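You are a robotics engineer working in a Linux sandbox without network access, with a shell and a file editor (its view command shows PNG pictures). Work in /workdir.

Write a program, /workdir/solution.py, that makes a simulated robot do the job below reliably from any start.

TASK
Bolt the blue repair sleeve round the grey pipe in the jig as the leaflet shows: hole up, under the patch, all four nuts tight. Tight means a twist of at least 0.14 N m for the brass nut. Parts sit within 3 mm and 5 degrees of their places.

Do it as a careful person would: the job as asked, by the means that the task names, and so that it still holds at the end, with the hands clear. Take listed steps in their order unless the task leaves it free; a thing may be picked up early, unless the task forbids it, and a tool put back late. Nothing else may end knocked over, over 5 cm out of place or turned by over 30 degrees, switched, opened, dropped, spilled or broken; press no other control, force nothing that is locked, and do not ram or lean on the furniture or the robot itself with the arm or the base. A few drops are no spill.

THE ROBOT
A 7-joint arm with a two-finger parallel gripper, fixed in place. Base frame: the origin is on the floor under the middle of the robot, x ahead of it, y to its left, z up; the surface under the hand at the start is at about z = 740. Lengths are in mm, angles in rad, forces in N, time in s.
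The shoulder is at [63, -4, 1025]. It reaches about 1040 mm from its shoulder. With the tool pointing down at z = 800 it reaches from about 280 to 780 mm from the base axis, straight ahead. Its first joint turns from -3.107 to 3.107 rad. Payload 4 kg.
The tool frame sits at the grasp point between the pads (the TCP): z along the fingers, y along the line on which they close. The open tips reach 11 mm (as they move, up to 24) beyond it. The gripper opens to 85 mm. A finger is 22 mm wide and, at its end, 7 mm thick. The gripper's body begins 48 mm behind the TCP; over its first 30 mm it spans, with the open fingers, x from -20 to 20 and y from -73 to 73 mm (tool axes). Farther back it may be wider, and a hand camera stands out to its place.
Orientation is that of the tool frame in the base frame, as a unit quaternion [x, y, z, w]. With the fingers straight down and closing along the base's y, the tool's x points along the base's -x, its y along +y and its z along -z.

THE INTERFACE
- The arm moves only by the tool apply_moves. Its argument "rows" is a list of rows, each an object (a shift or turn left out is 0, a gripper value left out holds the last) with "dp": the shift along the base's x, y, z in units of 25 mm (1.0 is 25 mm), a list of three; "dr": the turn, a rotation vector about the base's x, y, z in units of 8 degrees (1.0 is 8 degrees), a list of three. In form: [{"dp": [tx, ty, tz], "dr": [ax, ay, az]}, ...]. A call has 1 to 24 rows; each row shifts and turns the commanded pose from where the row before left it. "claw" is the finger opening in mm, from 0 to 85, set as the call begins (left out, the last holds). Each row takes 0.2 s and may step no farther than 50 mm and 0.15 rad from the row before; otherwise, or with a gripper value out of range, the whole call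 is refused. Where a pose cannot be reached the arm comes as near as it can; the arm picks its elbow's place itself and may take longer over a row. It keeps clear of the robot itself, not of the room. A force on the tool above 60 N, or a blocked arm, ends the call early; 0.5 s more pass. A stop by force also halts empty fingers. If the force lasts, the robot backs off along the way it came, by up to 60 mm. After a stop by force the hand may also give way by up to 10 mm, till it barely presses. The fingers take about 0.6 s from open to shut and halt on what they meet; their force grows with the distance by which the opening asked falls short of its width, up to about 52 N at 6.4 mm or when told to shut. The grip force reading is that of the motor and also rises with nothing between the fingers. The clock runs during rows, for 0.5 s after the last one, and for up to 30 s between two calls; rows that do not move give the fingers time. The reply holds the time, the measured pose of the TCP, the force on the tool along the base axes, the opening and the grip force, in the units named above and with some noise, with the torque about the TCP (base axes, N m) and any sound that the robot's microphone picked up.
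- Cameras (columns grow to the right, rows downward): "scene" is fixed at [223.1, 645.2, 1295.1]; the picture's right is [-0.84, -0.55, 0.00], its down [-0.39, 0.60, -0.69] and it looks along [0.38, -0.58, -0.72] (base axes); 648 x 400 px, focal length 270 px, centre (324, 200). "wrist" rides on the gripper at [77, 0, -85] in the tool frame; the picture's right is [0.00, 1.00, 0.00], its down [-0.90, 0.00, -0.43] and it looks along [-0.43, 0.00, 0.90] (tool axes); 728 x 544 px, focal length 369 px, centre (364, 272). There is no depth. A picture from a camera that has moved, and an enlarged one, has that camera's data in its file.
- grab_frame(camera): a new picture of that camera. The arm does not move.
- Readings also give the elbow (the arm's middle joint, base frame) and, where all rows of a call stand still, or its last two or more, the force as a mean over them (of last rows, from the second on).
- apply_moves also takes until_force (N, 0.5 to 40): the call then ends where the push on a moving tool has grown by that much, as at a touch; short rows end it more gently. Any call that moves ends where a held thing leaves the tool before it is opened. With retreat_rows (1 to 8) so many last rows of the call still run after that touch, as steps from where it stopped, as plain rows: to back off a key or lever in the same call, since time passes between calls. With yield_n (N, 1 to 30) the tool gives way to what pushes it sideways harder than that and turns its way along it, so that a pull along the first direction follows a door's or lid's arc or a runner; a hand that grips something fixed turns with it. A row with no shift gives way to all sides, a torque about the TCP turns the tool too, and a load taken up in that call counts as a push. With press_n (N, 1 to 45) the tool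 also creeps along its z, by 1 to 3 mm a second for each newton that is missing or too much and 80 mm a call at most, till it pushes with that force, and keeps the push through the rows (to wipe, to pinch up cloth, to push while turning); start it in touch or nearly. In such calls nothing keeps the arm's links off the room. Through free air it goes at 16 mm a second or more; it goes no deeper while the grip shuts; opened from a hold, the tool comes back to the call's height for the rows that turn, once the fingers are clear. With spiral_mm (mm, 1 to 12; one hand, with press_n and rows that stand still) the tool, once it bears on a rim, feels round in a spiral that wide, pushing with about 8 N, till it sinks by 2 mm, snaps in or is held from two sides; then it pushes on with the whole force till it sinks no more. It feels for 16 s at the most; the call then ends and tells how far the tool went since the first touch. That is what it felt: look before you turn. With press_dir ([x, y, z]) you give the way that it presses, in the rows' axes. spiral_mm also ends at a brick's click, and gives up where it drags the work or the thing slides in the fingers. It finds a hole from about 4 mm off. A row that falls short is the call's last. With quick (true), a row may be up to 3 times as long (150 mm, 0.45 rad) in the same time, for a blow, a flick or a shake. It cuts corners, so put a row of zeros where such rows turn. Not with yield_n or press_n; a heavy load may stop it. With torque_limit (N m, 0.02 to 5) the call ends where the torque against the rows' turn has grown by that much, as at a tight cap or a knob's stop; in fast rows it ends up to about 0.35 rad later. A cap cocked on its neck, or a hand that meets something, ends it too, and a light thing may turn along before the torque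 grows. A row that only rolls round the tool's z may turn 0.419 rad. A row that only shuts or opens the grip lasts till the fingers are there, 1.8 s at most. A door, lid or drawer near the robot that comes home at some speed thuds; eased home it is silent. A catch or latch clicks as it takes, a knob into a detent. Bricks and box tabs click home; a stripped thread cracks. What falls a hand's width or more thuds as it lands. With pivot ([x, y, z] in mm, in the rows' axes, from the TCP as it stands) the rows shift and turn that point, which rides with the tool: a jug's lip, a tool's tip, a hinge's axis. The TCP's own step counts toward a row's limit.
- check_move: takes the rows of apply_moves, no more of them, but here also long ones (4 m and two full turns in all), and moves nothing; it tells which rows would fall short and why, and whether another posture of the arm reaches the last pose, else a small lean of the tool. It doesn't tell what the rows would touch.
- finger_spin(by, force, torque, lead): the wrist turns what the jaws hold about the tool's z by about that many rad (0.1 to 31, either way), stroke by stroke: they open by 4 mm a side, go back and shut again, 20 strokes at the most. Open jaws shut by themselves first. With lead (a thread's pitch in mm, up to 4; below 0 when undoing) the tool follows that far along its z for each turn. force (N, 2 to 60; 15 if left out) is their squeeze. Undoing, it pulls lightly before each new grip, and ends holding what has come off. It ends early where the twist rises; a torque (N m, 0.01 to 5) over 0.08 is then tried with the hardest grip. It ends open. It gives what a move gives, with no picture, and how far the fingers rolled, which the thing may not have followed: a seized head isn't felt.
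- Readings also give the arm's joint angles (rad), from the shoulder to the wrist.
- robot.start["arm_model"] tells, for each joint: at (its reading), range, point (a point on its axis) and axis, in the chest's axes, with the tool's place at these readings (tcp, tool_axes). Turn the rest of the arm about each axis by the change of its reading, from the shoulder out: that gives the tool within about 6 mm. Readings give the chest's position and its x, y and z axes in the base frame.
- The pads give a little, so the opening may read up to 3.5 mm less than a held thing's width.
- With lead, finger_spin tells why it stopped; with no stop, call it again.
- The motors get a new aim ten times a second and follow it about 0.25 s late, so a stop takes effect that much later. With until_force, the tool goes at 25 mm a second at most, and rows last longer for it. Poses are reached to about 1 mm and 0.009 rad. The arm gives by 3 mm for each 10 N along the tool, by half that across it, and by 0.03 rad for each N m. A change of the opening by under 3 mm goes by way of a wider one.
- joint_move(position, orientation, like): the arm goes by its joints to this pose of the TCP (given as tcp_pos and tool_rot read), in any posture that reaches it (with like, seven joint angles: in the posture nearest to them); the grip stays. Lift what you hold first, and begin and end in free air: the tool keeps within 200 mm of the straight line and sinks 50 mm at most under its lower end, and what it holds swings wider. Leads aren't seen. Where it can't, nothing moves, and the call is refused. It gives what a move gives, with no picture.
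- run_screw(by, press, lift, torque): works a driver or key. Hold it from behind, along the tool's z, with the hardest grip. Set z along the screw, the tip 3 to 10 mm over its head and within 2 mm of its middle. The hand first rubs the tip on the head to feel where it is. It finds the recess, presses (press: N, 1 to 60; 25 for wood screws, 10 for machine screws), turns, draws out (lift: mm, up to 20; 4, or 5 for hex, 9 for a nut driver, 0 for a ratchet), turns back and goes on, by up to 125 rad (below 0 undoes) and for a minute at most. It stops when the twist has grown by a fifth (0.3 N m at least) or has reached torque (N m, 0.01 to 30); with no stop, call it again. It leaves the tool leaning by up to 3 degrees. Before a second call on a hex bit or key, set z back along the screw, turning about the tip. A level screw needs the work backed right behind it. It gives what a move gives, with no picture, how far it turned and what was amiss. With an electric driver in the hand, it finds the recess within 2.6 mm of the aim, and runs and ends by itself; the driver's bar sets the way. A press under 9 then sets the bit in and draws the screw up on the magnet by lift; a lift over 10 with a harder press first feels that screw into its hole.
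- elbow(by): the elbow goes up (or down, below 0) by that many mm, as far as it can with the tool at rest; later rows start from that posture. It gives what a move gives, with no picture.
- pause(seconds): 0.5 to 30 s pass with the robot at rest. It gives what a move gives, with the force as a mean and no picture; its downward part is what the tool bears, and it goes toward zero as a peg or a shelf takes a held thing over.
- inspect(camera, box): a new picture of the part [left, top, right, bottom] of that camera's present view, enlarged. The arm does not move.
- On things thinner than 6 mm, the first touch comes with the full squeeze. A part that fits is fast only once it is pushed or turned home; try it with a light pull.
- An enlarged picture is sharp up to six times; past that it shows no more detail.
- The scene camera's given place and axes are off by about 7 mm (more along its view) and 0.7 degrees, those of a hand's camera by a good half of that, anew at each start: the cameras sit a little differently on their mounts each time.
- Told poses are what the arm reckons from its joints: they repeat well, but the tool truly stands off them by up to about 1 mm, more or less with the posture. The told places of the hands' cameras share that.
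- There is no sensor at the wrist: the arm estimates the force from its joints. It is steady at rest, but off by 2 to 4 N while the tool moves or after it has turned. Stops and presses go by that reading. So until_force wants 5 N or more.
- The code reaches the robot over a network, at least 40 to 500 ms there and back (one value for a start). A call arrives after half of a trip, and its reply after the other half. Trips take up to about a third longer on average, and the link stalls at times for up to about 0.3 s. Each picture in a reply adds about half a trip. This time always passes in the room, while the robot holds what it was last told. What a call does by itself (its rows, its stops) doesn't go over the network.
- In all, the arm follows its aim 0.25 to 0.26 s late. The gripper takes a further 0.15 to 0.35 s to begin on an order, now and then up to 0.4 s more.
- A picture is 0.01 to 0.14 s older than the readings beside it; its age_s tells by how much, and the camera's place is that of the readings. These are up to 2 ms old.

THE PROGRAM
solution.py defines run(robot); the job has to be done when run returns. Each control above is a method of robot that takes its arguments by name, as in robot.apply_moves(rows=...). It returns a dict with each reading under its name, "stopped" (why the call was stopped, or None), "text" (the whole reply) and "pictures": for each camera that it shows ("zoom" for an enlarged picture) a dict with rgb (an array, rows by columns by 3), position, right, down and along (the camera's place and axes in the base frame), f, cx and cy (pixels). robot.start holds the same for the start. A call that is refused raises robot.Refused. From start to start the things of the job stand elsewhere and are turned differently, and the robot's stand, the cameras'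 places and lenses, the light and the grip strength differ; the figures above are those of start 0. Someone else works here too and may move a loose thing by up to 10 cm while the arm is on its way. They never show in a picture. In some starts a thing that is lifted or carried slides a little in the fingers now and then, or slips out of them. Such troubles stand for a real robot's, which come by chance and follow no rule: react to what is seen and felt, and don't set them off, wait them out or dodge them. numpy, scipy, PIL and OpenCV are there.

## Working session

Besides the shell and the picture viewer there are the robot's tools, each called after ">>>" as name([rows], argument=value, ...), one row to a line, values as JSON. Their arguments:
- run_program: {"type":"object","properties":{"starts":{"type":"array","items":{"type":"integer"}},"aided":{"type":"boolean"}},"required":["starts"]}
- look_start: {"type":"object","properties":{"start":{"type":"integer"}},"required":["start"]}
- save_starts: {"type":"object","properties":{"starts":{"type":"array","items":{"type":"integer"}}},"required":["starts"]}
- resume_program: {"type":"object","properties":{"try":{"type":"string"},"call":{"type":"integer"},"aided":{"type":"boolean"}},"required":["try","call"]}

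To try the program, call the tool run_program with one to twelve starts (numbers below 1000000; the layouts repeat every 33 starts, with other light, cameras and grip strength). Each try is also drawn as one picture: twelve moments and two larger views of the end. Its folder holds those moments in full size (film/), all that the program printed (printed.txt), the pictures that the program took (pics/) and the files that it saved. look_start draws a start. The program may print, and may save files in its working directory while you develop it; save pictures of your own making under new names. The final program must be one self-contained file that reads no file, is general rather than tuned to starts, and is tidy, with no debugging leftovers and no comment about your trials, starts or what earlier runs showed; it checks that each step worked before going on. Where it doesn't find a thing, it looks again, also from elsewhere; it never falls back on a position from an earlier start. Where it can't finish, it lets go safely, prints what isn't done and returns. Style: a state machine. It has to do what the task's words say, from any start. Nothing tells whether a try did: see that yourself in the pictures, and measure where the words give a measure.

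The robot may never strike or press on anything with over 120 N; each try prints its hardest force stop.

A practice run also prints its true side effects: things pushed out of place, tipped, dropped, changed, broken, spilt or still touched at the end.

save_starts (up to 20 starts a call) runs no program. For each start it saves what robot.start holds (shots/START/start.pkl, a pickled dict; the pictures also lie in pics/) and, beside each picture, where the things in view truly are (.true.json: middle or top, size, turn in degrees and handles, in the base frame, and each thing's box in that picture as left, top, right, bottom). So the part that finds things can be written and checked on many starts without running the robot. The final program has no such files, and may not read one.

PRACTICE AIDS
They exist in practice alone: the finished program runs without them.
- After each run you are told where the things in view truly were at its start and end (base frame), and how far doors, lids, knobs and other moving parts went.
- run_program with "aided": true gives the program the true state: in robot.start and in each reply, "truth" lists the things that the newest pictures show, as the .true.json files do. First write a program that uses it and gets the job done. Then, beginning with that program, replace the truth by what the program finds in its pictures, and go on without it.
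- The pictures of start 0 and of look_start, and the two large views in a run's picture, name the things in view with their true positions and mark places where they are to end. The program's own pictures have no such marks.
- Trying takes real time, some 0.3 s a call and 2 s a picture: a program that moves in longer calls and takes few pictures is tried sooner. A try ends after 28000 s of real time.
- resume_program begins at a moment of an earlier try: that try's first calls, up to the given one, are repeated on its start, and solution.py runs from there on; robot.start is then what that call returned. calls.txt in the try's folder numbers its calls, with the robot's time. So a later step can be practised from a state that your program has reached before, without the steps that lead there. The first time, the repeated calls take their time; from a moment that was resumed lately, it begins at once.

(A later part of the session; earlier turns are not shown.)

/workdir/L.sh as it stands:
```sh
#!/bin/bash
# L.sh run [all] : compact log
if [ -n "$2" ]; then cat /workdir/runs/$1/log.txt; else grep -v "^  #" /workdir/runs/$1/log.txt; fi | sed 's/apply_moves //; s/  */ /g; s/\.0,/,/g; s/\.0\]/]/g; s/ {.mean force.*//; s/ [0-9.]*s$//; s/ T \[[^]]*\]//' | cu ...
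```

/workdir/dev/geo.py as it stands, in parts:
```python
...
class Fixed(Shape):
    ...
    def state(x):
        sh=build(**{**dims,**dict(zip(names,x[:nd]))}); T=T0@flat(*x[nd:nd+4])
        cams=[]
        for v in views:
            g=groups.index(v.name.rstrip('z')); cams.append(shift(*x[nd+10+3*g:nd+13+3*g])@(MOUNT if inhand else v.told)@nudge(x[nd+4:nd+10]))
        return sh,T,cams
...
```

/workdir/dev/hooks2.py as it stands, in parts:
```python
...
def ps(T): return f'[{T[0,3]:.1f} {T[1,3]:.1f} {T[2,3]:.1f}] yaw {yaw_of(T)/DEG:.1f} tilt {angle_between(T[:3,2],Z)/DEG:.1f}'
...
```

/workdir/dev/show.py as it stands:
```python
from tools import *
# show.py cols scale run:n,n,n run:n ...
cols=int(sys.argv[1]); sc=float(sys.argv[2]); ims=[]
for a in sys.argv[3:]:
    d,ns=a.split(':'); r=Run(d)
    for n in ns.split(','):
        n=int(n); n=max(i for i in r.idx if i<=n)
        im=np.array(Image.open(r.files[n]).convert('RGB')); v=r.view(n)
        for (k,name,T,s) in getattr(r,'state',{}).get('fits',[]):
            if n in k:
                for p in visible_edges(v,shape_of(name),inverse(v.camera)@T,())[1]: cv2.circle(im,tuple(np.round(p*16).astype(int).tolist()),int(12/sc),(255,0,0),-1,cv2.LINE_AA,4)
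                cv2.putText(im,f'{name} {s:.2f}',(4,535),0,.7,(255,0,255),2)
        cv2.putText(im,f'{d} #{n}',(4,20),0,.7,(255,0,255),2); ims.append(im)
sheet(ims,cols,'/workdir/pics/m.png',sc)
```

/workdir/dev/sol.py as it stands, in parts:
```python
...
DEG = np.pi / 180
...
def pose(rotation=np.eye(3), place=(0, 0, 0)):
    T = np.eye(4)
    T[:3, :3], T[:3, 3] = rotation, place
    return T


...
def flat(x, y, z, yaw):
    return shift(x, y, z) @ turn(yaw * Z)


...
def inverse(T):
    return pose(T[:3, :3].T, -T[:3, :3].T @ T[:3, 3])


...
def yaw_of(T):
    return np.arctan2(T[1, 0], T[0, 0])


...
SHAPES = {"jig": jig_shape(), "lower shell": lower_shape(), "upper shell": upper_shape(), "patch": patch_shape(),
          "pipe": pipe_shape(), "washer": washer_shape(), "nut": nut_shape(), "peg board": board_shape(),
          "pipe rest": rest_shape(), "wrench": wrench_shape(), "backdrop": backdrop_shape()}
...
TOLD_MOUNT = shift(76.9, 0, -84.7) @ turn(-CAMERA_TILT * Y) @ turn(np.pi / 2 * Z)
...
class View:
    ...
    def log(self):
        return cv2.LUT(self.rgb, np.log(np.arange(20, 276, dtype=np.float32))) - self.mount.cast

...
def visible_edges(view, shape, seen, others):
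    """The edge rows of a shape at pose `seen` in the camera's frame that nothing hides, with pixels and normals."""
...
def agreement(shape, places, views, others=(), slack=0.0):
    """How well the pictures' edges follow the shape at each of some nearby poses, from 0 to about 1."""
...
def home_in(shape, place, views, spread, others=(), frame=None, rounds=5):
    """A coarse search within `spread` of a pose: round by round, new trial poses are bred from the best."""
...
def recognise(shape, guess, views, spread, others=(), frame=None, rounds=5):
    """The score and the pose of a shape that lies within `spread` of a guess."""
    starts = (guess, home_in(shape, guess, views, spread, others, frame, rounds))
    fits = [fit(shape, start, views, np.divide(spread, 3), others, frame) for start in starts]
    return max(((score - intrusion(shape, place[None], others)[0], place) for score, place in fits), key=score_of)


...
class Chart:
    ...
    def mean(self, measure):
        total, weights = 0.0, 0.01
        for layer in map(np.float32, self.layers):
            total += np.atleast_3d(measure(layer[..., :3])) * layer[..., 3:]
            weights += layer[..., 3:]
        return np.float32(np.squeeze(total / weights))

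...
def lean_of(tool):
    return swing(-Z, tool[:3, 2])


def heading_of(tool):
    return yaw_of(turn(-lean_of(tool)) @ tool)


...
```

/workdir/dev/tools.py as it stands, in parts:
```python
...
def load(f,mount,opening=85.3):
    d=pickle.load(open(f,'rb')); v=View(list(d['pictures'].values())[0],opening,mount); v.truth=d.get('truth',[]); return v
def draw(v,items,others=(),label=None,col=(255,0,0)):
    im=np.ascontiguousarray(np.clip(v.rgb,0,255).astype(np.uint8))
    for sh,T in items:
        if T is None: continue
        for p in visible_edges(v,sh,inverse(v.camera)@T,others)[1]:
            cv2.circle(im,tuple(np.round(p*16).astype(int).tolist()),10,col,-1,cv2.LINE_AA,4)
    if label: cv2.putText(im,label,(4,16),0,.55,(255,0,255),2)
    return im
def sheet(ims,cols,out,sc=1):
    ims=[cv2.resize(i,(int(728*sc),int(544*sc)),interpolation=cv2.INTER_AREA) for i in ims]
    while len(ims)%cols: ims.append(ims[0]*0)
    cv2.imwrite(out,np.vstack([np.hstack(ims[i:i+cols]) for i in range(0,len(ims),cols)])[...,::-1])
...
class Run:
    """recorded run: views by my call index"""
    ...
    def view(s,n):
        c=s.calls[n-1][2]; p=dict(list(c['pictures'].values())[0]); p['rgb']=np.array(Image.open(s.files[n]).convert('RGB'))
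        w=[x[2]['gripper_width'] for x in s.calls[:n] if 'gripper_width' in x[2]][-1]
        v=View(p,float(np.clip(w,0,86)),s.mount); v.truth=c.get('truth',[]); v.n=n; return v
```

```bash
cd /workdir && grep -il "crack\|sound\|thud" runs/010_*/log.txt; python3 - <<'E'
import glob,numpy as np
np.set_printoptions(precision=3,suppress=True,linewidth=200)
C=[eval(l[l.index('['):]) for f in glob.glob('runs/010_*/log.txt') for l in open(f) if l.startswith('TORQUE')]
print([len(c) for c in C])
C=np.array([c[:8] for c in C if len(c)>=8]); print(len(C)); print(C.mean(0).T, C[...,1].std(0)/len(C)**.5)
E
grep -h SCREWED runs/010_*/log.txt | awk '{printf "%.2f ",$4} END{print ""}'; for s in 34 36 38 39 40 44 48 53; do echo -n "$s: "; grep -A3 finger_spin runs/010_start$s/log.txt | grep CONFIRM | awk '{printf "%s/%s(%s) ",$5,$8,$(NF-1)}' | tr -d ']'; echo; done
```

```text
[13, 40, 16, 40, 13, 37, 17, 28, 15, 40, 12, 2, 15, 8, 40, 13]
15
[[0.006 0.017 0.028 0.039 0.051 0.062 0.074 0.085]
 [0.111 0.166 0.205 0.219 0.214 0.223 0.223 0.235]] [0.017 0.019 0.018 0.022 0.024 0.029 0.023 0.029]
34.92 34.84 34.71 34.78 0.04 0.04 0.04 0.05 1.24 34.66 34.82 0.04 0.04 0.04 0.04 0.04 34.66 34.84 4.45 0.05 0.04 0.04 0.04 34.61 34.56 34.56 34.99 0.04 0.04 0.04 0.04 34.16 34.92 34.78 34.63 0.04 0.04 0.04 0.04 34.89 34.64 34.96 34.89 0.04 0.04 0.04 0.04 34.28 34.84 34.82 34.91 0.04 0.04 0.04 0.04 34.66 4.21 18.83 34.64 0.04 0.04 0.04 0.04 
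34: 0.62/803.1(#271) 0.70/799.7(#274) 0.75/800.1(#277) 0.71/804.0(#292) 0.68/800.9(#295) 0.74/800.3(#298) 0.67/803.6(#313) 0.66/800.6(#316) 0.71/800.5(#319) 0.67/803.8(#334) 0.68/800.0(#337) 0.72/800.4(#340) 0.78/800.4(#347) 0.73/800.0(#354) 0.76/800.2(#361) 0.69/799.8(#368) 
36: 0.75/803.6(#347) 0.35/797.8(#350) 0.75/800.4(#363) 0.73/804.0(#378) 0.73/800.1(#381) 0.13/798.3(#384) 0.76/804.5(#411) 0.66/800.9(#414) 0.74/800.3(#417) 0.70/804.1(#432) 0.72/801.3(#435) 0.69/800.9(#438) 0.78/799.9(#445) 0.14/798.5(#454) 0.56/801.4(#467) 0.59/800.9(#474) 0.76/800.4(#481) 0.70/801.0(#488) 
38: 0.69/803.7(#234) 0.74/800.8(#237) 0.75/800.7(#240) 0.67/804.4(#255) 0.71/801.5(#258) 0.16/799.7(#261) 0.73/805.1(#282) 0.69/801.2(#285) 0.73/800.8(#288) 0.71/804.9(#303) 0.09/799.9(#306) 0.69/800.8(#319) 0.76/800.6(#326) 0.60/801.8(#333) 0.69/801.0(#340) 0.65/801.1(#347) 
39: 0.71/803.8(#241) 0.70/799.9(#244) 0.73/800.1(#247) 0.69/804.1(#262) 0.71/800.8(#265) 0.73/800.0(#268) 0.69/803.5(#283) 0.70/800.4(#286) 0.75/799.8(#289) 0.69/803.8(#304) 0.69/800.7(#307) 0.74/800.0(#310) 0.76/799.9(#317) 0.73/799.8(#324) 0.75/799.6(#331) 0.73/799.6(#338) 
40: 0.70/804.3(#250) 0.69/801.1(#253) 0.68/801.1(#256) 0.51/803.4(#271) 0.66/801.1(#274) 0.71/800.5(#277) 0.72/804.6(#292) 0.72/801.5(#295) 0.72/800.4(#298) 0.69/804.2(#313) 0.71/800.9(#316) 0.73/800.5(#319) 0.75/800.3(#326) 0.70/800.7(#333) 0.73/800.4(#340) 0.73/800.4(#347) 
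44: 0.71/803.1(#241) 0.72/800.0(#244) 0.73/799.7(#247) 0.71/803.5(#262) 0.68/800.7(#265) 0.71/799.9(#268) 0.71/803.4(#283) 0.70/800.0(#286) 0.72/799.7(#289) 0.68/803.6(#304) 0.67/800.6(#307) 0.72/799.9(#310) 0.71/800.0(#317) 0.72/799.7(#324) 0.65/800.3(#331) 0.72/799.8(#338) 
48: 0.67/803.9(#248) 0.66/800.8(#251) 0.68/800.6(#254) 0.66/804.7(#269) 0.67/801.3(#272) 0.68/800.9(#275) 0.69/804.6(#290) 0.69/801.3(#293) 0.72/799.9(#296) 0.66/804.5(#311) 0.66/801.4(#314) 0.73/800.3(#317) 0.74/800.0(#324) 0.63/800.6(#331) 0.68/800.5(#338) 0.70/800.3(#345) 
53: 0.51/802.4(#231) 0.54/799.5(#234) 0.70/799.7(#237) 0.72/803.5(#252) 0.11/800.9(#255) 0.70/799.6(#268) 0.15/804.2(#283) 0.69/800.5(#296) 0.58/798.8(#299) 0.65/803.1(#314) 0.70/800.4(#317) 0.70/799.7(#320) 0.68/799.1(#327) 0.68/799.6(#334) 0.74/799.9(#341) 0.67/799.4(#348) 
```

```bash
cd /workdir/dev && python3 show.py 4 0.5 010_start36:350,384,454,467 010_start38:261,306 010_start53:255,283 && python3 - <<'E'
from tools import *
for d,ns in (('010_start36',(346,349,380,383,453)),('010_start38',(257,260,305)),('010_start53',(251,254,282))):
    r=Run(d)
    for n in ns:
        c=r.calls[n-1][2]; T=pose(Rotation.from_quat(c['tool_rot']).as_matrix(),c['tcp_pos']); print(d,n,c['joint angles'],c['tcp_pos'],lean_of(T)/DEG,c['wrist_force'],c['stopped'])
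E
```

```text
010_start36 346 [0.569, 1.131, 0.417, 0.698, -0.386, 1.367, -2.562] [675.3, 297.0, 825.5] [ 0.06  0.15 -0.  ] [-1.8, 0.3, -0.6] None
010_start36 349 [0.571, 1.126, 0.431, 0.721, -0.407, 1.351, -2.719] [674.7, 295.6, 823.1] [ 0.54  0.2  -0.  ] [-1.8, 0.7, -1.0] None
010_start36 380 [0.41, 1.276, 0.225, 0.33, -0.197, 1.522, -2.608] [734.5, 263.1, 826.5] [-0.51 -1.63  0.  ] [0.0, -1.1, -2.1] None
010_start36 383 [0.389, 1.276, 0.08, 0.344, -0.059, 1.501, -0.942] [734.4, 261.7, 821.0] [-0.57 -1.5   0.  ] [-1.7, -0.3, -3.7] the twist at the wrist rose to the torque asked for
010_start36 453 [0.396, 1.283, 0.096, 0.325, -0.065, 1.515, -0.984] [734.5, 262.8, 822.8] [-1.14 -1.68  0.  ] [-0.3, -0.7, -0.6] the twist at the wrist rose to the torque asked for
010_start38 257 [0.361, 1.239, 0.312, 0.433, -0.298, 1.492, -2.779] [737.2, 213.5, 822.9] [ 0.08  0.14 -0.  ] [-1.2, 1.2, -0.5] None
010_start38 260 [0.302, 1.264, -0.005, 0.37, 0.0, 1.525, 0.019] [736.1, 213.6, 823.2] [-0.05  1.04  0.  ] [1.2, 0.9, -0.4] the twist at the wrist rose to the torque asked for
010_start38 305 [0.393, 1.295, 0.271, 0.29, -0.241, 1.564, -2.686] [735.6, 248.6, 824.8] [-0.96 -0.39  0.  ] [-2.4, 1.5, -0.5] None
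010_start53 251 [0.365, 1.23, 0.326, 0.44, -0.312, 1.499, -2.773] [734.6, 213.7, 826.9] [ 0.08  0.51 -0.  ] [-1.7, -0.2, -1.7] None
010_start53 254 [0.361, 1.223, 0.312, 0.469, -0.305, 1.466, -2.775] [736.2, 213.2, 822.9] [ 0.58  0.06 -0.  ] [-1.4, -0.6, -1.1] None
010_start53 282 [0.546, 1.047, 0.576, 0.949, -0.529, 1.265, -2.77] [674.3, 212.7, 825.1] [ 0.72 -0.08  0.  ] [-1.7, -0.7, -0.7] None
```

View /workdir/pics/m.png

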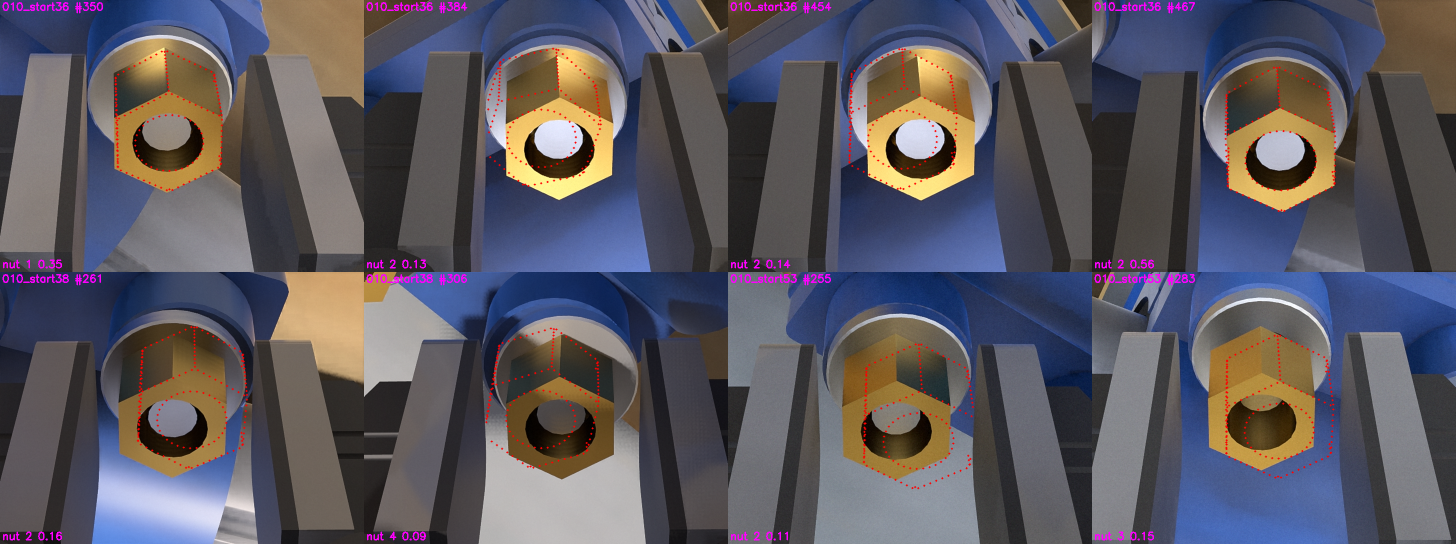

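```bash
cd /workdir/dev && export OMP_NUM_THREADS=1 OPENBLAS_NUM_THREADS=1 && python3 - <<'E'
from tools import *
for d in ('010_start36','010_start38','010_start53'):
    r=Run(d); print(d)
    for ns,name,T,sc in r.state['fits']:
        v=r.view(ns[-1])
        if name=='lower shell' and abs(T[2,3]-750)<2 and abs(T[0,3]-705)<5: print(' L',ns[-1],ps(T) if 0 else T[:3,3],'%.1f'%(yaw_of(T)/DEG),'%.2f'%sc,'head %.0f'%(heading_of(v.hand)/DEG))
        if name in ('nut 2',) and r.calls[ns[-1]-2][0]=='finger_spin':
            s,P=recognise(SHAPES['nut'],flat(*v.hand[:2,3],T[2,3],heading_of(v.hand)),[v],(3,3,4,0,0,.5),rounds=8)
            print(' N',ns[-1],P[:3,3],'%.2f'%s,'head %.0f'%(heading_of(v.hand)/DEG),[t['centre'] for t in v.truth if t['name']=='brass nut' and np.linalg.norm(P[:2,3]-t['centre'][:2])<8])
E
python3 - <<'E'
from tools import *
ims=[]
r=Run('010_start41'); J=r.state['places']['jig']
for n in r.idx[8:14]:
    v=r.view(n); ims.append(draw(v,[(SHAPES['jig'],J),(v.gripper,v.hand)],label=str(n)))
sheet(ims,3,'/workdir/pics/m.png',0.75)
E
```

```text
010_start36
 L 63 [704.93 281.37 750.29] 90.3 0.64 head -0
 L 66 [705.07 281.57 750.2 ] 90.2 0.62 head -0
 L 269 [704.54 281.47 750.29] 90.2 0.57 head 90
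 L 285 [704.5  281.94 750.1 ] 90.2 0.45 head 93
 L 301 [704.83 281.09 750.1 ] 90.3 0.41 head 78
 L 317 [704.68 281.49 749.92] 90.2 0.39 head 76
 L 333 [705.69 281.74 750.28] 90.6 0.40 head 179
 N 378 [734.71 263.99 804.21] 0.73 head -130 [[735.0, 264.0, 803.0]]
 N 381 [734.4  263.94 800.65] 0.71 head -130 [[735.0, 264.0, 800.0]]
 N 384 [734.57 263.62 800.12] 0.68 head -33 [[735.0, 263.0, 800.0]]
 N 454 [734.66 263.47 800.35] 0.71 head -35 [[735.0, 263.0, 800.0]]
 N 467 [734.64 263.63 800.41] 0.68 head 23 [[735.0, 263.0, 800.0]]
 N 474 [734.88 263.67 800.2 ] 0.67 head 23 [[735.0, 263.0, 800.0]]
010_start38
 L 64 [706.35 231.83 750.73] 89.9 0.60 head -0
 L 67 [706.33 231.57 750.5 ] 89.9 0.67 head -0
 L 134 [706.4  231.28 750.63] 90.0 0.66 head 180
 L 151 [706.6  231.23 750.79] 90.0 0.54 head 90
 L 167 [706.56 231.06 750.86] 90.0 0.49 head 101
 L 183 [706.73 231.16 750.76] 90.0 0.39 head 90
 L 199 [706.58 231.2  750.88] 90.0 0.38 head 89
 L 220 [706.22 231.19 750.85] 90.0 0.34 head 120
 N 255 [735.8  214.37 804.97] 0.70 head -146 [[735.0, 213.0, 804.0]]
 N 258 [736.78 214.18 801.56] 0.70 head -146 [[736.0, 213.0, 801.0]]
 N 261 [736.63 215.56 800.9 ] 0.69 head 18 [[736.0, 214.0, 800.0]]
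 N 333 [736.41 215.33 801.  ] 0.69 head 11 [[735.0, 213.0, 800.0]]
010_start53
 L 79 [704.8  230.01 749.97] 89.8 0.63 head -0
 L 82 [704.88 230.1  749.65] 89.8 0.65 head -0
 L 132 [705.1  230.51 749.75] 89.7 0.67 head -0
 L 148 [705.13 230.57 749.67] 89.6 0.57 head -90
 L 164 [704.98 230.63 749.63] 89.5 0.52 head -79
 L 185 [704.67 230.67 749.81] 89.9 0.46 head -73
 L 201 [704.52 230.8  749.84] 89.7 0.42 head -79
 L 217 [704.61 230.57 749.99] 90.0 0.36 head -78
 N 252 [735.08 212.54 803.7 ] 0.72 head -146 [[735.0, 213.0, 804.0]]
 N 255 [735.85 211.64 800.46] 0.71 head -146 [[736.0, 213.0, 801.0]]
 N 268 [735.62 212.56 799.69] 0.66 head 17 [[735.0, 213.0, 800.0]]
 N 334 [735.47 213.03 799.67] 0.66 head 9 [[735.0, 214.0, 800.0]]
```

View /workdir/pics/m.png

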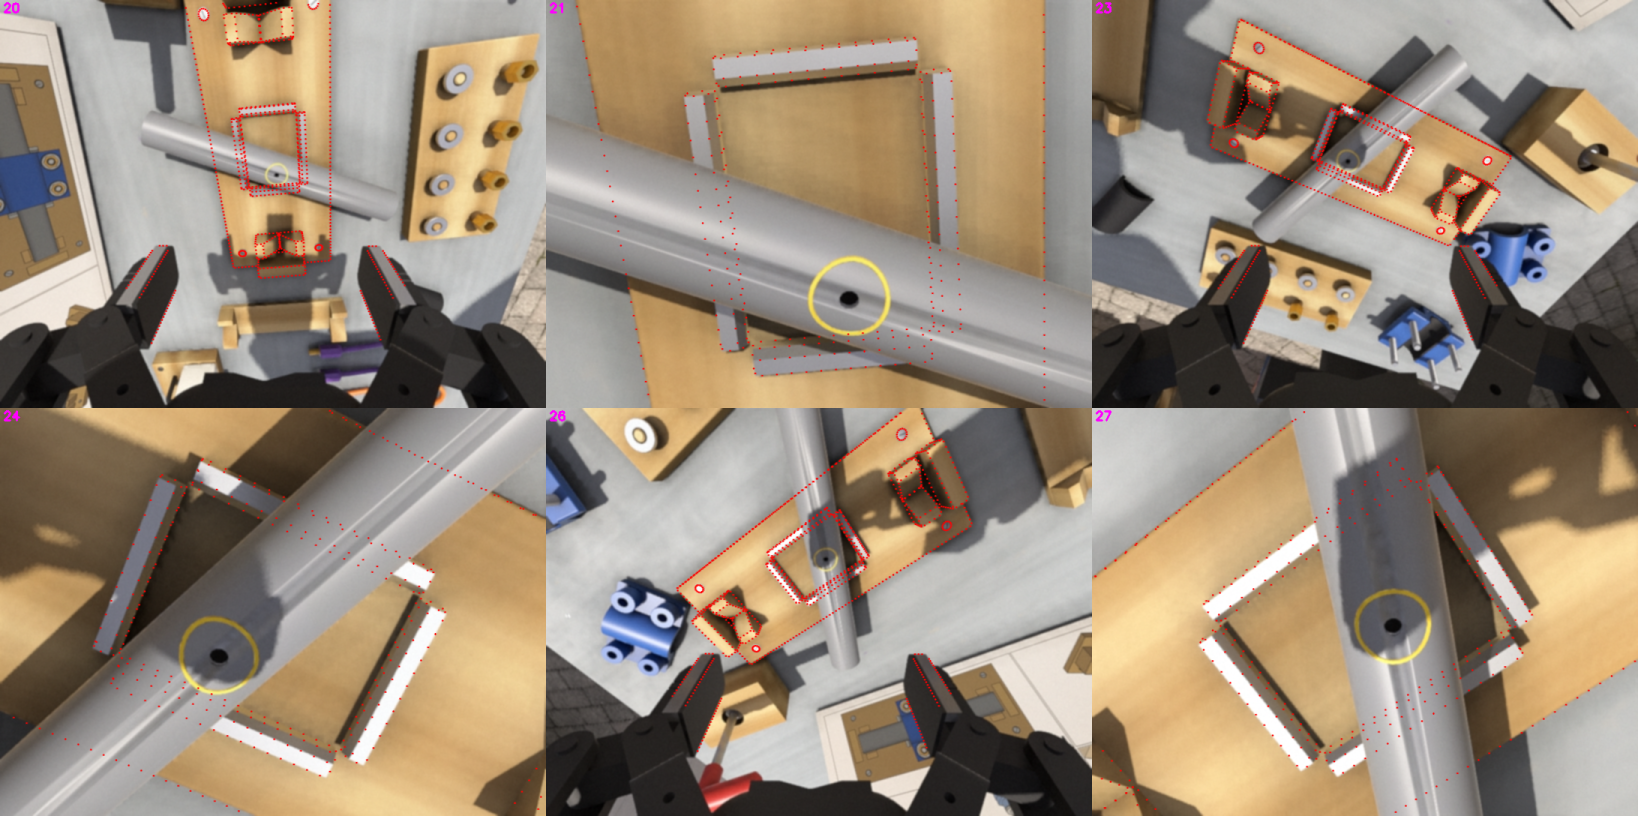

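```bash
cd /workdir/dev && export OMP_NUM_THREADS=1 OPENBLAS_NUM_THREADS=1 && python3 - <<'E'
from tools import *
ims=[]
for d in ('010_start41','010_start34'):
    r=Run(d); v=r.view(r.idx[8]); im=cv2.resize(v.rgb[300:430,140:590],None,fx=3.5,fy=3.5,interpolation=cv2.INTER_CUBIC)
    for p in visible_edges(v,v.gripper,inverse(v.mount.pose),())[1]: cv2.circle(im,tuple(np.round(((p+.5-[140,300])*3.5-.5)*16).astype(int).tolist()),20,(255,0,0),-1,cv2.LINE_AA,4)
    ims.append(im)
cv2.imwrite('/workdir/pics/m.png',np.vstack(ims)[...,::-1])
for d in sorted(glob.glob('/workdir/runs/010*')):
    r=Run(d); vs=[r.view(n) for n in r.idx[8:14:2]]; v=vs[0]
    a=[agreement(v.gripper,[v.hand],[v])[0] for v in vs]; e=(r.mount.pose-TOLD_MOUNT)[:3,3]
    r.mount.pose=TOLD_MOUNT; o=[]
    for v in vs:
        m=home_in(v.gripper,v.hand,[v],(10,10,22,0,0,0),frame=v.camera,rounds=10); o.append((inverse(m)@v.camera-TOLD_MOUNT)[:3,3])
    print(d[-2:],np.array(a),e,*o)
E
```

```text
33 [0.7  0.57 0.68] [-2.87  1.16  4.65] [-2.95  1.04  4.69] [-2.98  1.07  4.59] [-2.88  0.98  5.14]
34 [0.57 0.69 0.55] [2.99 3.41 1.96] [3.23 2.54 2.33] [3.3  2.56 2.64] [3.23 2.55 2.64]
36 [0.72 0.72 0.65] [-6.15 -6.77  5.76] [-6.34 -6.8   6.18] [-6.34 -6.82  6.06] [-6.44 -6.77  4.75]
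38 [0.63 0.6  0.68] [-4.45  1.17  0.73] [-4.81  0.96  0.71] [-4.7   1.07  1.1 ] [-4.7   0.99  0.62]
39 [0.66 0.67 0.64] [-1.64  1.76 -1.46] [-2.22  2.02 -2.07] [-2.26  2.03 -1.9 ] [-2.25  2.   -1.97]
40 [0.58 0.64 0.64] [-1.43  0.42  5.71] [-1.61  0.47  6.03] [-1.69  0.45  5.79] [-1.53  0.45  5.76]
41 [0.68 0.6  0.69] [  1.94   2.01 -10.18] [ 2.59  2.29 -9.14] [ 2.64  2.37 -9.2 ] [ 2.67  2.28 -8.77]
44 [0.53 0.71 0.64] [-1.72  0.68  3.19] [-1.57  0.79  4.2 ] [-1.4   0.87  3.53] [-1.42  0.86  3.51]
48 [0.72 0.58 0.64] [-2.54  1.49  1.72] [-3.01  1.83  1.18] [-2.98  1.82  1.39] [-3.    1.8   1.42]
53 [0.6  0.68 0.63] [ 0.68 -1.03  4.74] [ 0.58 -0.62  4.66] [ 0.62 -0.57  5.11] [ 0.68 -0.54  4.49]
```

View /workdir/pics/m.png

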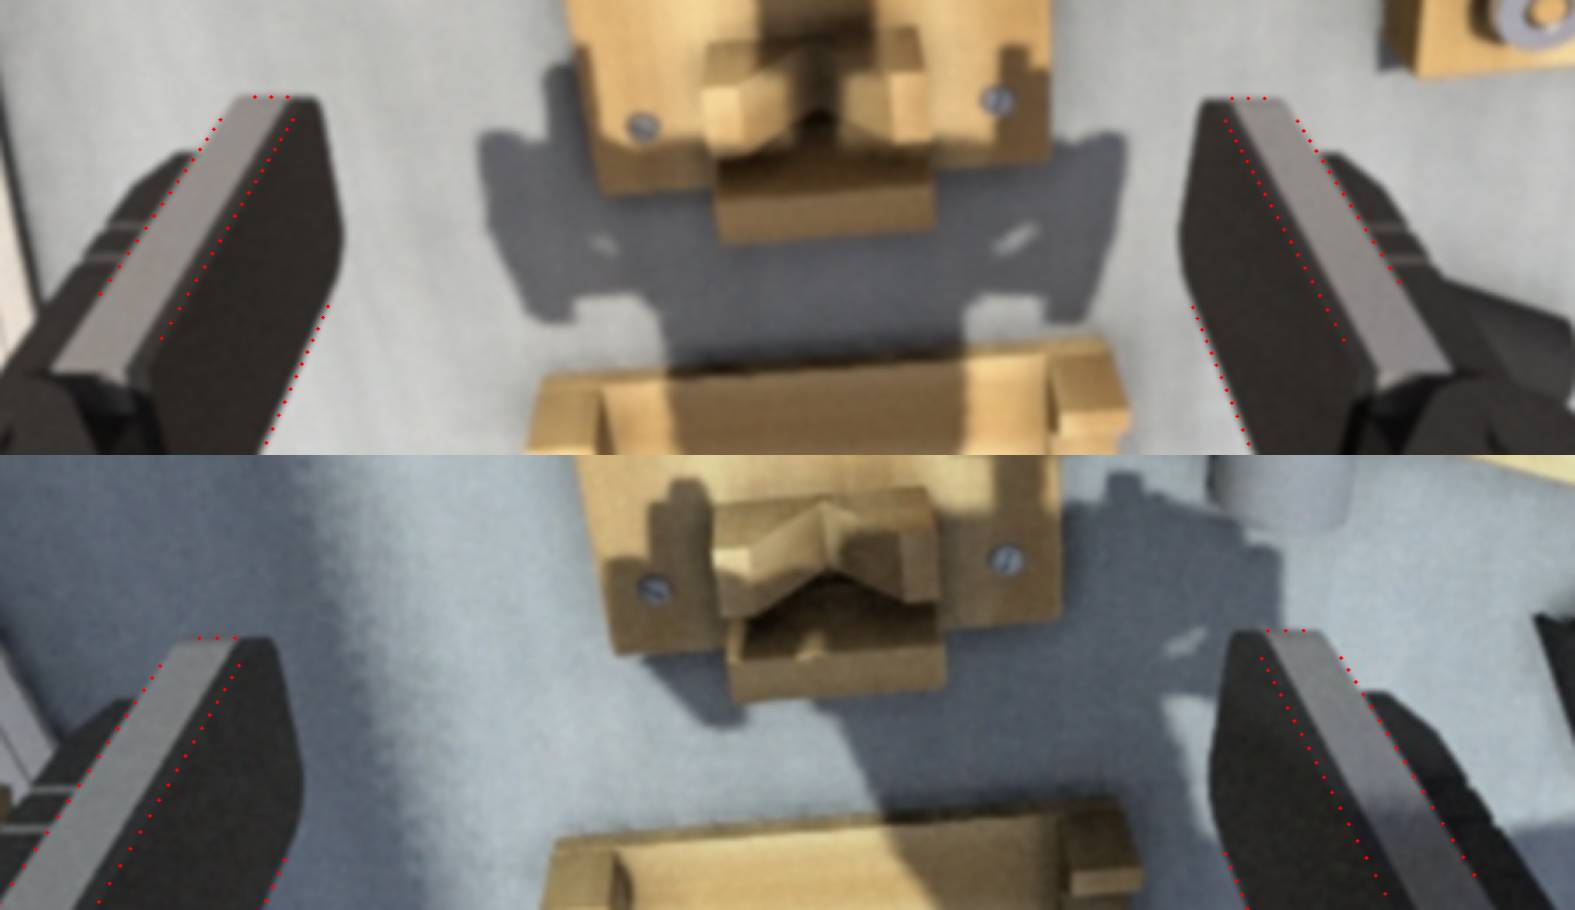

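```bash
cd /workdir/dev && python3 - <<'E'
from tools import *
for d in sorted(glob.glob('/workdir/runs/010*')):
    r=Run(d); A=[];B=[];P=[];RR=[]
    for n in r.idx:
        c=r.calls[n-2][2]
        if 'tcp_pos' not in c: continue
        p=list(r.calls[n-1][2]['pictures'].values())[0]; R=Rotation.from_quat(c['tool_rot']).as_matrix()
        H=pose(Rotation.from_matrix(np.c_[p["right"], p["down"], p["along"]]).as_matrix(),p['position'])@inverse(TOLD_MOUNT)
        A.append(np.c_[np.eye(3),R]); B.append(H[:3,3]-c['tcp_pos']); P.append(c['tcp_pos']); RR.append(Rotation.from_matrix(H[:3,:3]@R.T).as_rotvec())
    A=np.vstack(A); B=np.array(B); x=np.linalg.lstsq(A,B.ravel(),rcond=None)[0]
    print(d[-2:],'mean',B.mean(0),'sd',B.std(0),'fit',x,'res',(B.ravel()-A@x).reshape(-1,3).std(0),'rot',np.mean(RR,0)/DEG)
E
cd ..; ./L.sh 010_start41 1 | grep -B14 -A3 "TROUBLE the pipe" | cut -c1-190
```

```text
33 mean [ 0.78 -1.   -0.26] sd [0.2  0.2  0.21] fit [ 0.79 -0.99 -0.2  -0.03 -0.02  0.06] res [0.2  0.19 0.21] rot [ 0.05 -0.02 -0.04]
34 mean [-1.22  0.2  -0.29] sd [0.16 0.18 0.19] fit [-1.25  0.21 -0.17 -0.1   0.04  0.12] res [0.15 0.16 0.19] rot [-0.03 -0.07  0.04]
36 mean [-0.88  1.14 -0.38] sd [0.18 0.19 0.28] fit [-0.9   1.17 -0.23 -0.09  0.05  0.15] res [0.17 0.18 0.28] rot [ 0.11 -0.01  0.05]
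38 mean [ 0.12  1.18 -0.29] sd [0.21 0.23 0.18] fit [ 0.19  1.18 -0.52 -0.06 -0.2  -0.22] res [0.17 0.18 0.18] rot [-0.09  0.02 -0.14]
39 mean [ 0.64  0.85 -0.21] sd [0.22 0.2  0.26] fit [ 0.69  0.87 -0.19 -0.05 -0.15  0.01] res [0.18 0.19 0.26] rot [-0.   -0.   -0.11]
40 mean [ 1.03 -0.72 -0.27] sd [0.16 0.18 0.18] fit [ 1.03 -0.69 -0.14 -0.09  0.04  0.13] res [0.15 0.16 0.18] rot [ 0.01 -0.03  0.03]
41 mean [ 0.6   1.12 -3.63] sd [1.01 1.19 0.18] fit [ 0.81  0.44 -0.43 -1.72  0.02  3.19] res [0.16 0.16 0.16] rot [0.05 0.01 0.01]
44 mean [-1.22  0.4  -0.26] sd [0.16 0.18 0.17] fit [-1.2   0.42 -0.22 -0.07 -0.05  0.04] res [0.16 0.17 0.17] rot [-0.02 -0.01 -0.03]
48 mean [ 0.35  1.25 -0.31] sd [0.2  0.2  0.17] fit [ 0.42  1.25 -0.27 -0.09 -0.13  0.04] res [0.16 0.17 0.17] rot [-0.   -0.05 -0.11]
53 mean [ 0.27 -0.77 -0.17] sd [0.2  0.18 0.28] fit [ 0.25 -0.83 -0.1  -0.08 -0.11  0.08] res [0.17 0.16 0.28] rot [ 0.1   0.07 -0.08]
 #49 inspect [300, 158, 422, 249]
 #50 {'rows': 20, 'claw': 85.0} t 149.1 [422.5, 413.1, 894.4] F [-1.8, 0.4, 1.1] w 85.3 0.0
 #51 inspect [287, 143, 446, 262]
EXAMINE patch True 0.61 [410.2 417.5 734.9] yaw 153.6 tilt 0.0 off [ 1.31 -1.33 -0.81] truth [409, 416, 748] -27 tilt 0 d=1.9 #51
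===== clear_jig 149.1 #51
PLAN pipe 0.6s hold [53. 0. 18.66] z [ 0. -0. -1.] w 26.8 op 34.8 cost 0 goal [540.3 434.9 764.6] yaw 0.3 tilt 0.0
 #52 {'rows': 9, 'claw': 54.8} t 154.6 [504.1, 260.8, 844.3] F [-0.3, -0.3, 4] w 55.1 0.1 
 #53 inspect [125, 156, 599, 510]
CONFIRM pipe True 0.47 [554.2 241.2 767.3] yaw 156.2 tilt 0.0 off [ 0.5 -0.31 -0.09] truth [552, 240, 770] -24 tilt 0 d=2.5 #53
PLAN pipe 0.6s hold [53. 0. 18.66] z [ 0. -0. -1.] w 26.8 op 34.8 cost 0 goal [540.3 434.9 764.6] yaw 0.3 tilt 0.0
 #54 {'rows': 3, 'claw': 34.8} t 157.0 [504.5, 261.8, 834.5] F [-0.3, -0.1, 4.1] w 35.3 0.0 
 #55 {'rows': 9, 'until_force': 10} t 159.4 [504.7, 261.6, 789.4] F [1.6, 0.1, 1.2] w 35.3 0.1 
 #56 {'rows': 3, 'claw': 18.8} t 161.6 [504.8, 261.5, 789.8] F [1.9, 0.9, 1] w 26.6 31.9
 #57 inspect [66, 105, 653, 544]
TROUBLE the pipe does not sit well in the fingers
HOLD-FAIL pipe [0.42 0.41] truth [552, 240, 771] -24 tilt 0 d=3.0 #57
===== recover 161.6 #57
 #58 {'rows': 1, 'until_force': 8} t 163.2 [505, 261.5, 789.4] F [-1.1, 0.3, 2.9] w 26.6 32.0 
--
 #169 {'rows': 1} t 329.5 [556.3, 287.7, 802.5] F [-0.4, 1.3, -1.8] w 26.3 36.2 
 #170 {'rows': 4, 'until_force': 8} t 331.2 [557.1, 287.9, 793.1] F [0.6, -1.5, 0.5] w 26.3 35.9 stopped in row 4: the force on the tool changed by as much as was asked; the commanded pose n
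 TEXT 
 #171 inspect [0, 0, 728, 544]
HOLD pipe [0.56 0.69] moved [-10.26 0.08 -0.28] [ 0.41 -4.62 0.42] [557.2 242.5 778.1] yaw -90.5 tilt 5.3 truth [556, 245, 781] 89 tilt 9 d=2.8 #171
 #172 {'rows': 3} t 333.4 [556.3, 287.5, 802.1] F [0.8, -1.2, -1.6] w 26.3 35.8 
 #173 inspect [0, 0, 728, 544]
HOLD pipe [0.69 0.68] moved [ 0.04 -0. -0.01] [-0. 0.01 -0. ] [556.4 242.0 787.4] yaw -90.5 tilt 4.9 truth [555, 245, 790] 89 tilt 9 d=3.3 #173
 #174 {'rows': 2} t 335.3 [552, 278.4, 798.6] F [1.3, -0.1, 0.3] w 26.3 35.6 
 #175 {'rows': 4, 'until_force': 8} t 336.6 [552.9, 279.6, 796] F [-2.8, -0.3, -0.4] w 26.3 30.9 stopped in row 3: the force on the tool changed by as much as was asked; the commanded pose n
 TEXT 
 #176 inspect [0, 0, 728, 544]
HOLD pipe [0.68 0.68] moved [ 3.12 -0.14 3.58] [ 0.93 -3.98 0.04] [553.5 229.3 781.9] yaw -89.9 tilt 4.4 truth [552, 236, 785] 90 tilt 8 d=6.9 #176
 #177 {'rows': 2} t 338.5 [552.5, 279.3, 802] F [-1.8, 0.5, -1.1] w 26.3 31.4 
TROUBLE the pipe does not go down into its place
===== recover 338.5 #177
 #178 {'rows': 4, 'until_force': 8} t 340.2 [553.5, 279.2, 791.7] F [-0.2, 0, -0.4] w 26.3 31.3 stopped in row 4: the force on the tool changed by as much as was asked; the commanded pose no
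 TEXT 
```

```bash
cd /workdir/dev && python3 - <<'E'
from tools import *
import sol
for d in sorted(glob.glob('/workdir/runs/010*')):
    r=Run(d); A=[];B=[];P=[];RR=[];N=[]
    for n in r.idx:
        c=r.calls[n-2][2]
        if 'tcp_pos' not in c: continue
        p=list(r.calls[n-1][2]['pictures'].values())[0]; R=Rotation.from_quat(c['tool_rot']).as_matrix()
        H=pose(Rotation.from_matrix(np.c_[p["right"], p["down"], p["along"]]).as_matrix(),p['position'])@inverse(TOLD_MOUNT)
        A.append(np.c_[np.eye(3),R]); B.append(H[:3,3]-c['tcp_pos']); N.append(n); RR.append(Rotation.from_matrix(H[:3,:3]@R.T).as_rotvec())
    A=np.vstack(A); B=np.array(B); x=np.linalg.lstsq(A,B.ravel(),rcond=None)[0]; e=(B.ravel()-A@x).reshape(-1,3); RR=(np.array(RR)-np.mean(RR,0))/DEG
    print(d[-2:],'max',np.abs(e).max(0),'rot sd',RR.std(0),'max',np.abs(RR).max(0),'f',list(r.calls[r.idx[0]-1][2]['pictures'].values())[0]['f'])
print({k:v for k,v in r.calls[r.idx[-1]-1][2].items() if k!='truth'})
for f in sorted(glob.glob('/workdir/shots/*/start.pkl')):
    s=pickle.load(open(f,'rb')); p=s['pictures']['wrist']; R=Rotation.from_quat(s['tool_rot']).as_matrix()
    print(f.split('/')[-2],R.T@(np.array(p['position'])-s['tcp_pos']),round(p['f']),end='; ')
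E
```

```text
33 max [0.55 0.64 0.65] rot sd [0.05 0.05 0.04] max [0.11 0.11 0.1 ] f 369.1
34 max [0.39 0.48 0.65] rot sd [0.05 0.05 0.05] max [0.11 0.14 0.11] f 369.1
36 max [0.42 0.75 1.08] rot sd [0.05 0.05 0.06] max [0.12 0.12 0.13] f 369.1
38 max [0.58 0.68 0.83] rot sd [0.05 0.05 0.05] max [0.16 0.1  0.15] f 369.1
39 max [0.54 0.57 0.77] rot sd [0.05 0.05 0.05] max [0.12 0.14 0.12] f 369.1
40 max [0.45 0.47 0.58] rot sd [0.05 0.05 0.04] max [0.11 0.11 0.11] f 369.1
41 max [0.41 0.43 0.41] rot sd [0.04 0.05 0.05] max [0.11 0.11 0.15] f 369.1
44 max [0.41 0.49 0.36] rot sd [0.04 0.04 0.04] max [0.11 0.11 0.11] f 369.1
48 max [0.39 0.49 0.5 ] rot sd [0.04 0.05 0.04] max [0.13 0.11 0.11] f 369.1
53 max [0.55 0.4  0.93] rot sd [0.05 0.05 0.06] max [0.12 0.14 0.44] f 369.1
{'stopped': None, 'text': '6.02 times; it has an f, cx and cy of its own', '6.02 times; it has an f, cx and cy of its own': '', 'pictures': {'zoom': {'position': array([750.9, 224.5, 961.7]), 'right': array([ 0.15, -0.99, -0.  ]), 'down': array([-0.89, -0.13,  0.43]), 'along': array([-0.43, -0.06, -0.9 ]), 'f': 2220.8, 'cx': 355.0, 'cy': 235.9, 'age_s': 0.029}}}
0 [ 76.4  -1.1 -84.6] 369; 1 [ 76.7  -1.  -84.6] 369; 10 [ 75.9   -0.75 -84.5 ] 369; 11 [ 75.9    0.48 -84.4 ] 369; 12 [ 77.34   0.57 -84.39] 369; 13 [ 75.8   0.8 -84.3] 369; 14 [ 75.9   0.3 -84.6] 369; 15 [ 77.1   -1.47 -84.4 ] 369; 16 [ 75.7   0.3 -84.4] 369; 17 [ 75.9   -0.15 -84.3 ] 369; 18 [ 76.5    1.65 -84.5 ] 369; 19 [ 75.9   0.4 -84.4] 369; 2 [ 75.4    0.25 -82.9 ] 369; 20 [ 77.93  -0.34 -84.46] 369; 3 [ 75.7   -0.75 -84.7 ] 369; 4 [ 78.13  -0.44 -84.66] 369; 5 [ 76.7  -1.3 -84.5] 369; 6 [ 76.    0.9 -84.5] 369; 7 [ 76.9  -0.8 -84.6] 369; 8 [ 77.5  -0.1 -84.8] 369; 9 [ 75.7   -0.33 -84.6 ] 369; 
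```

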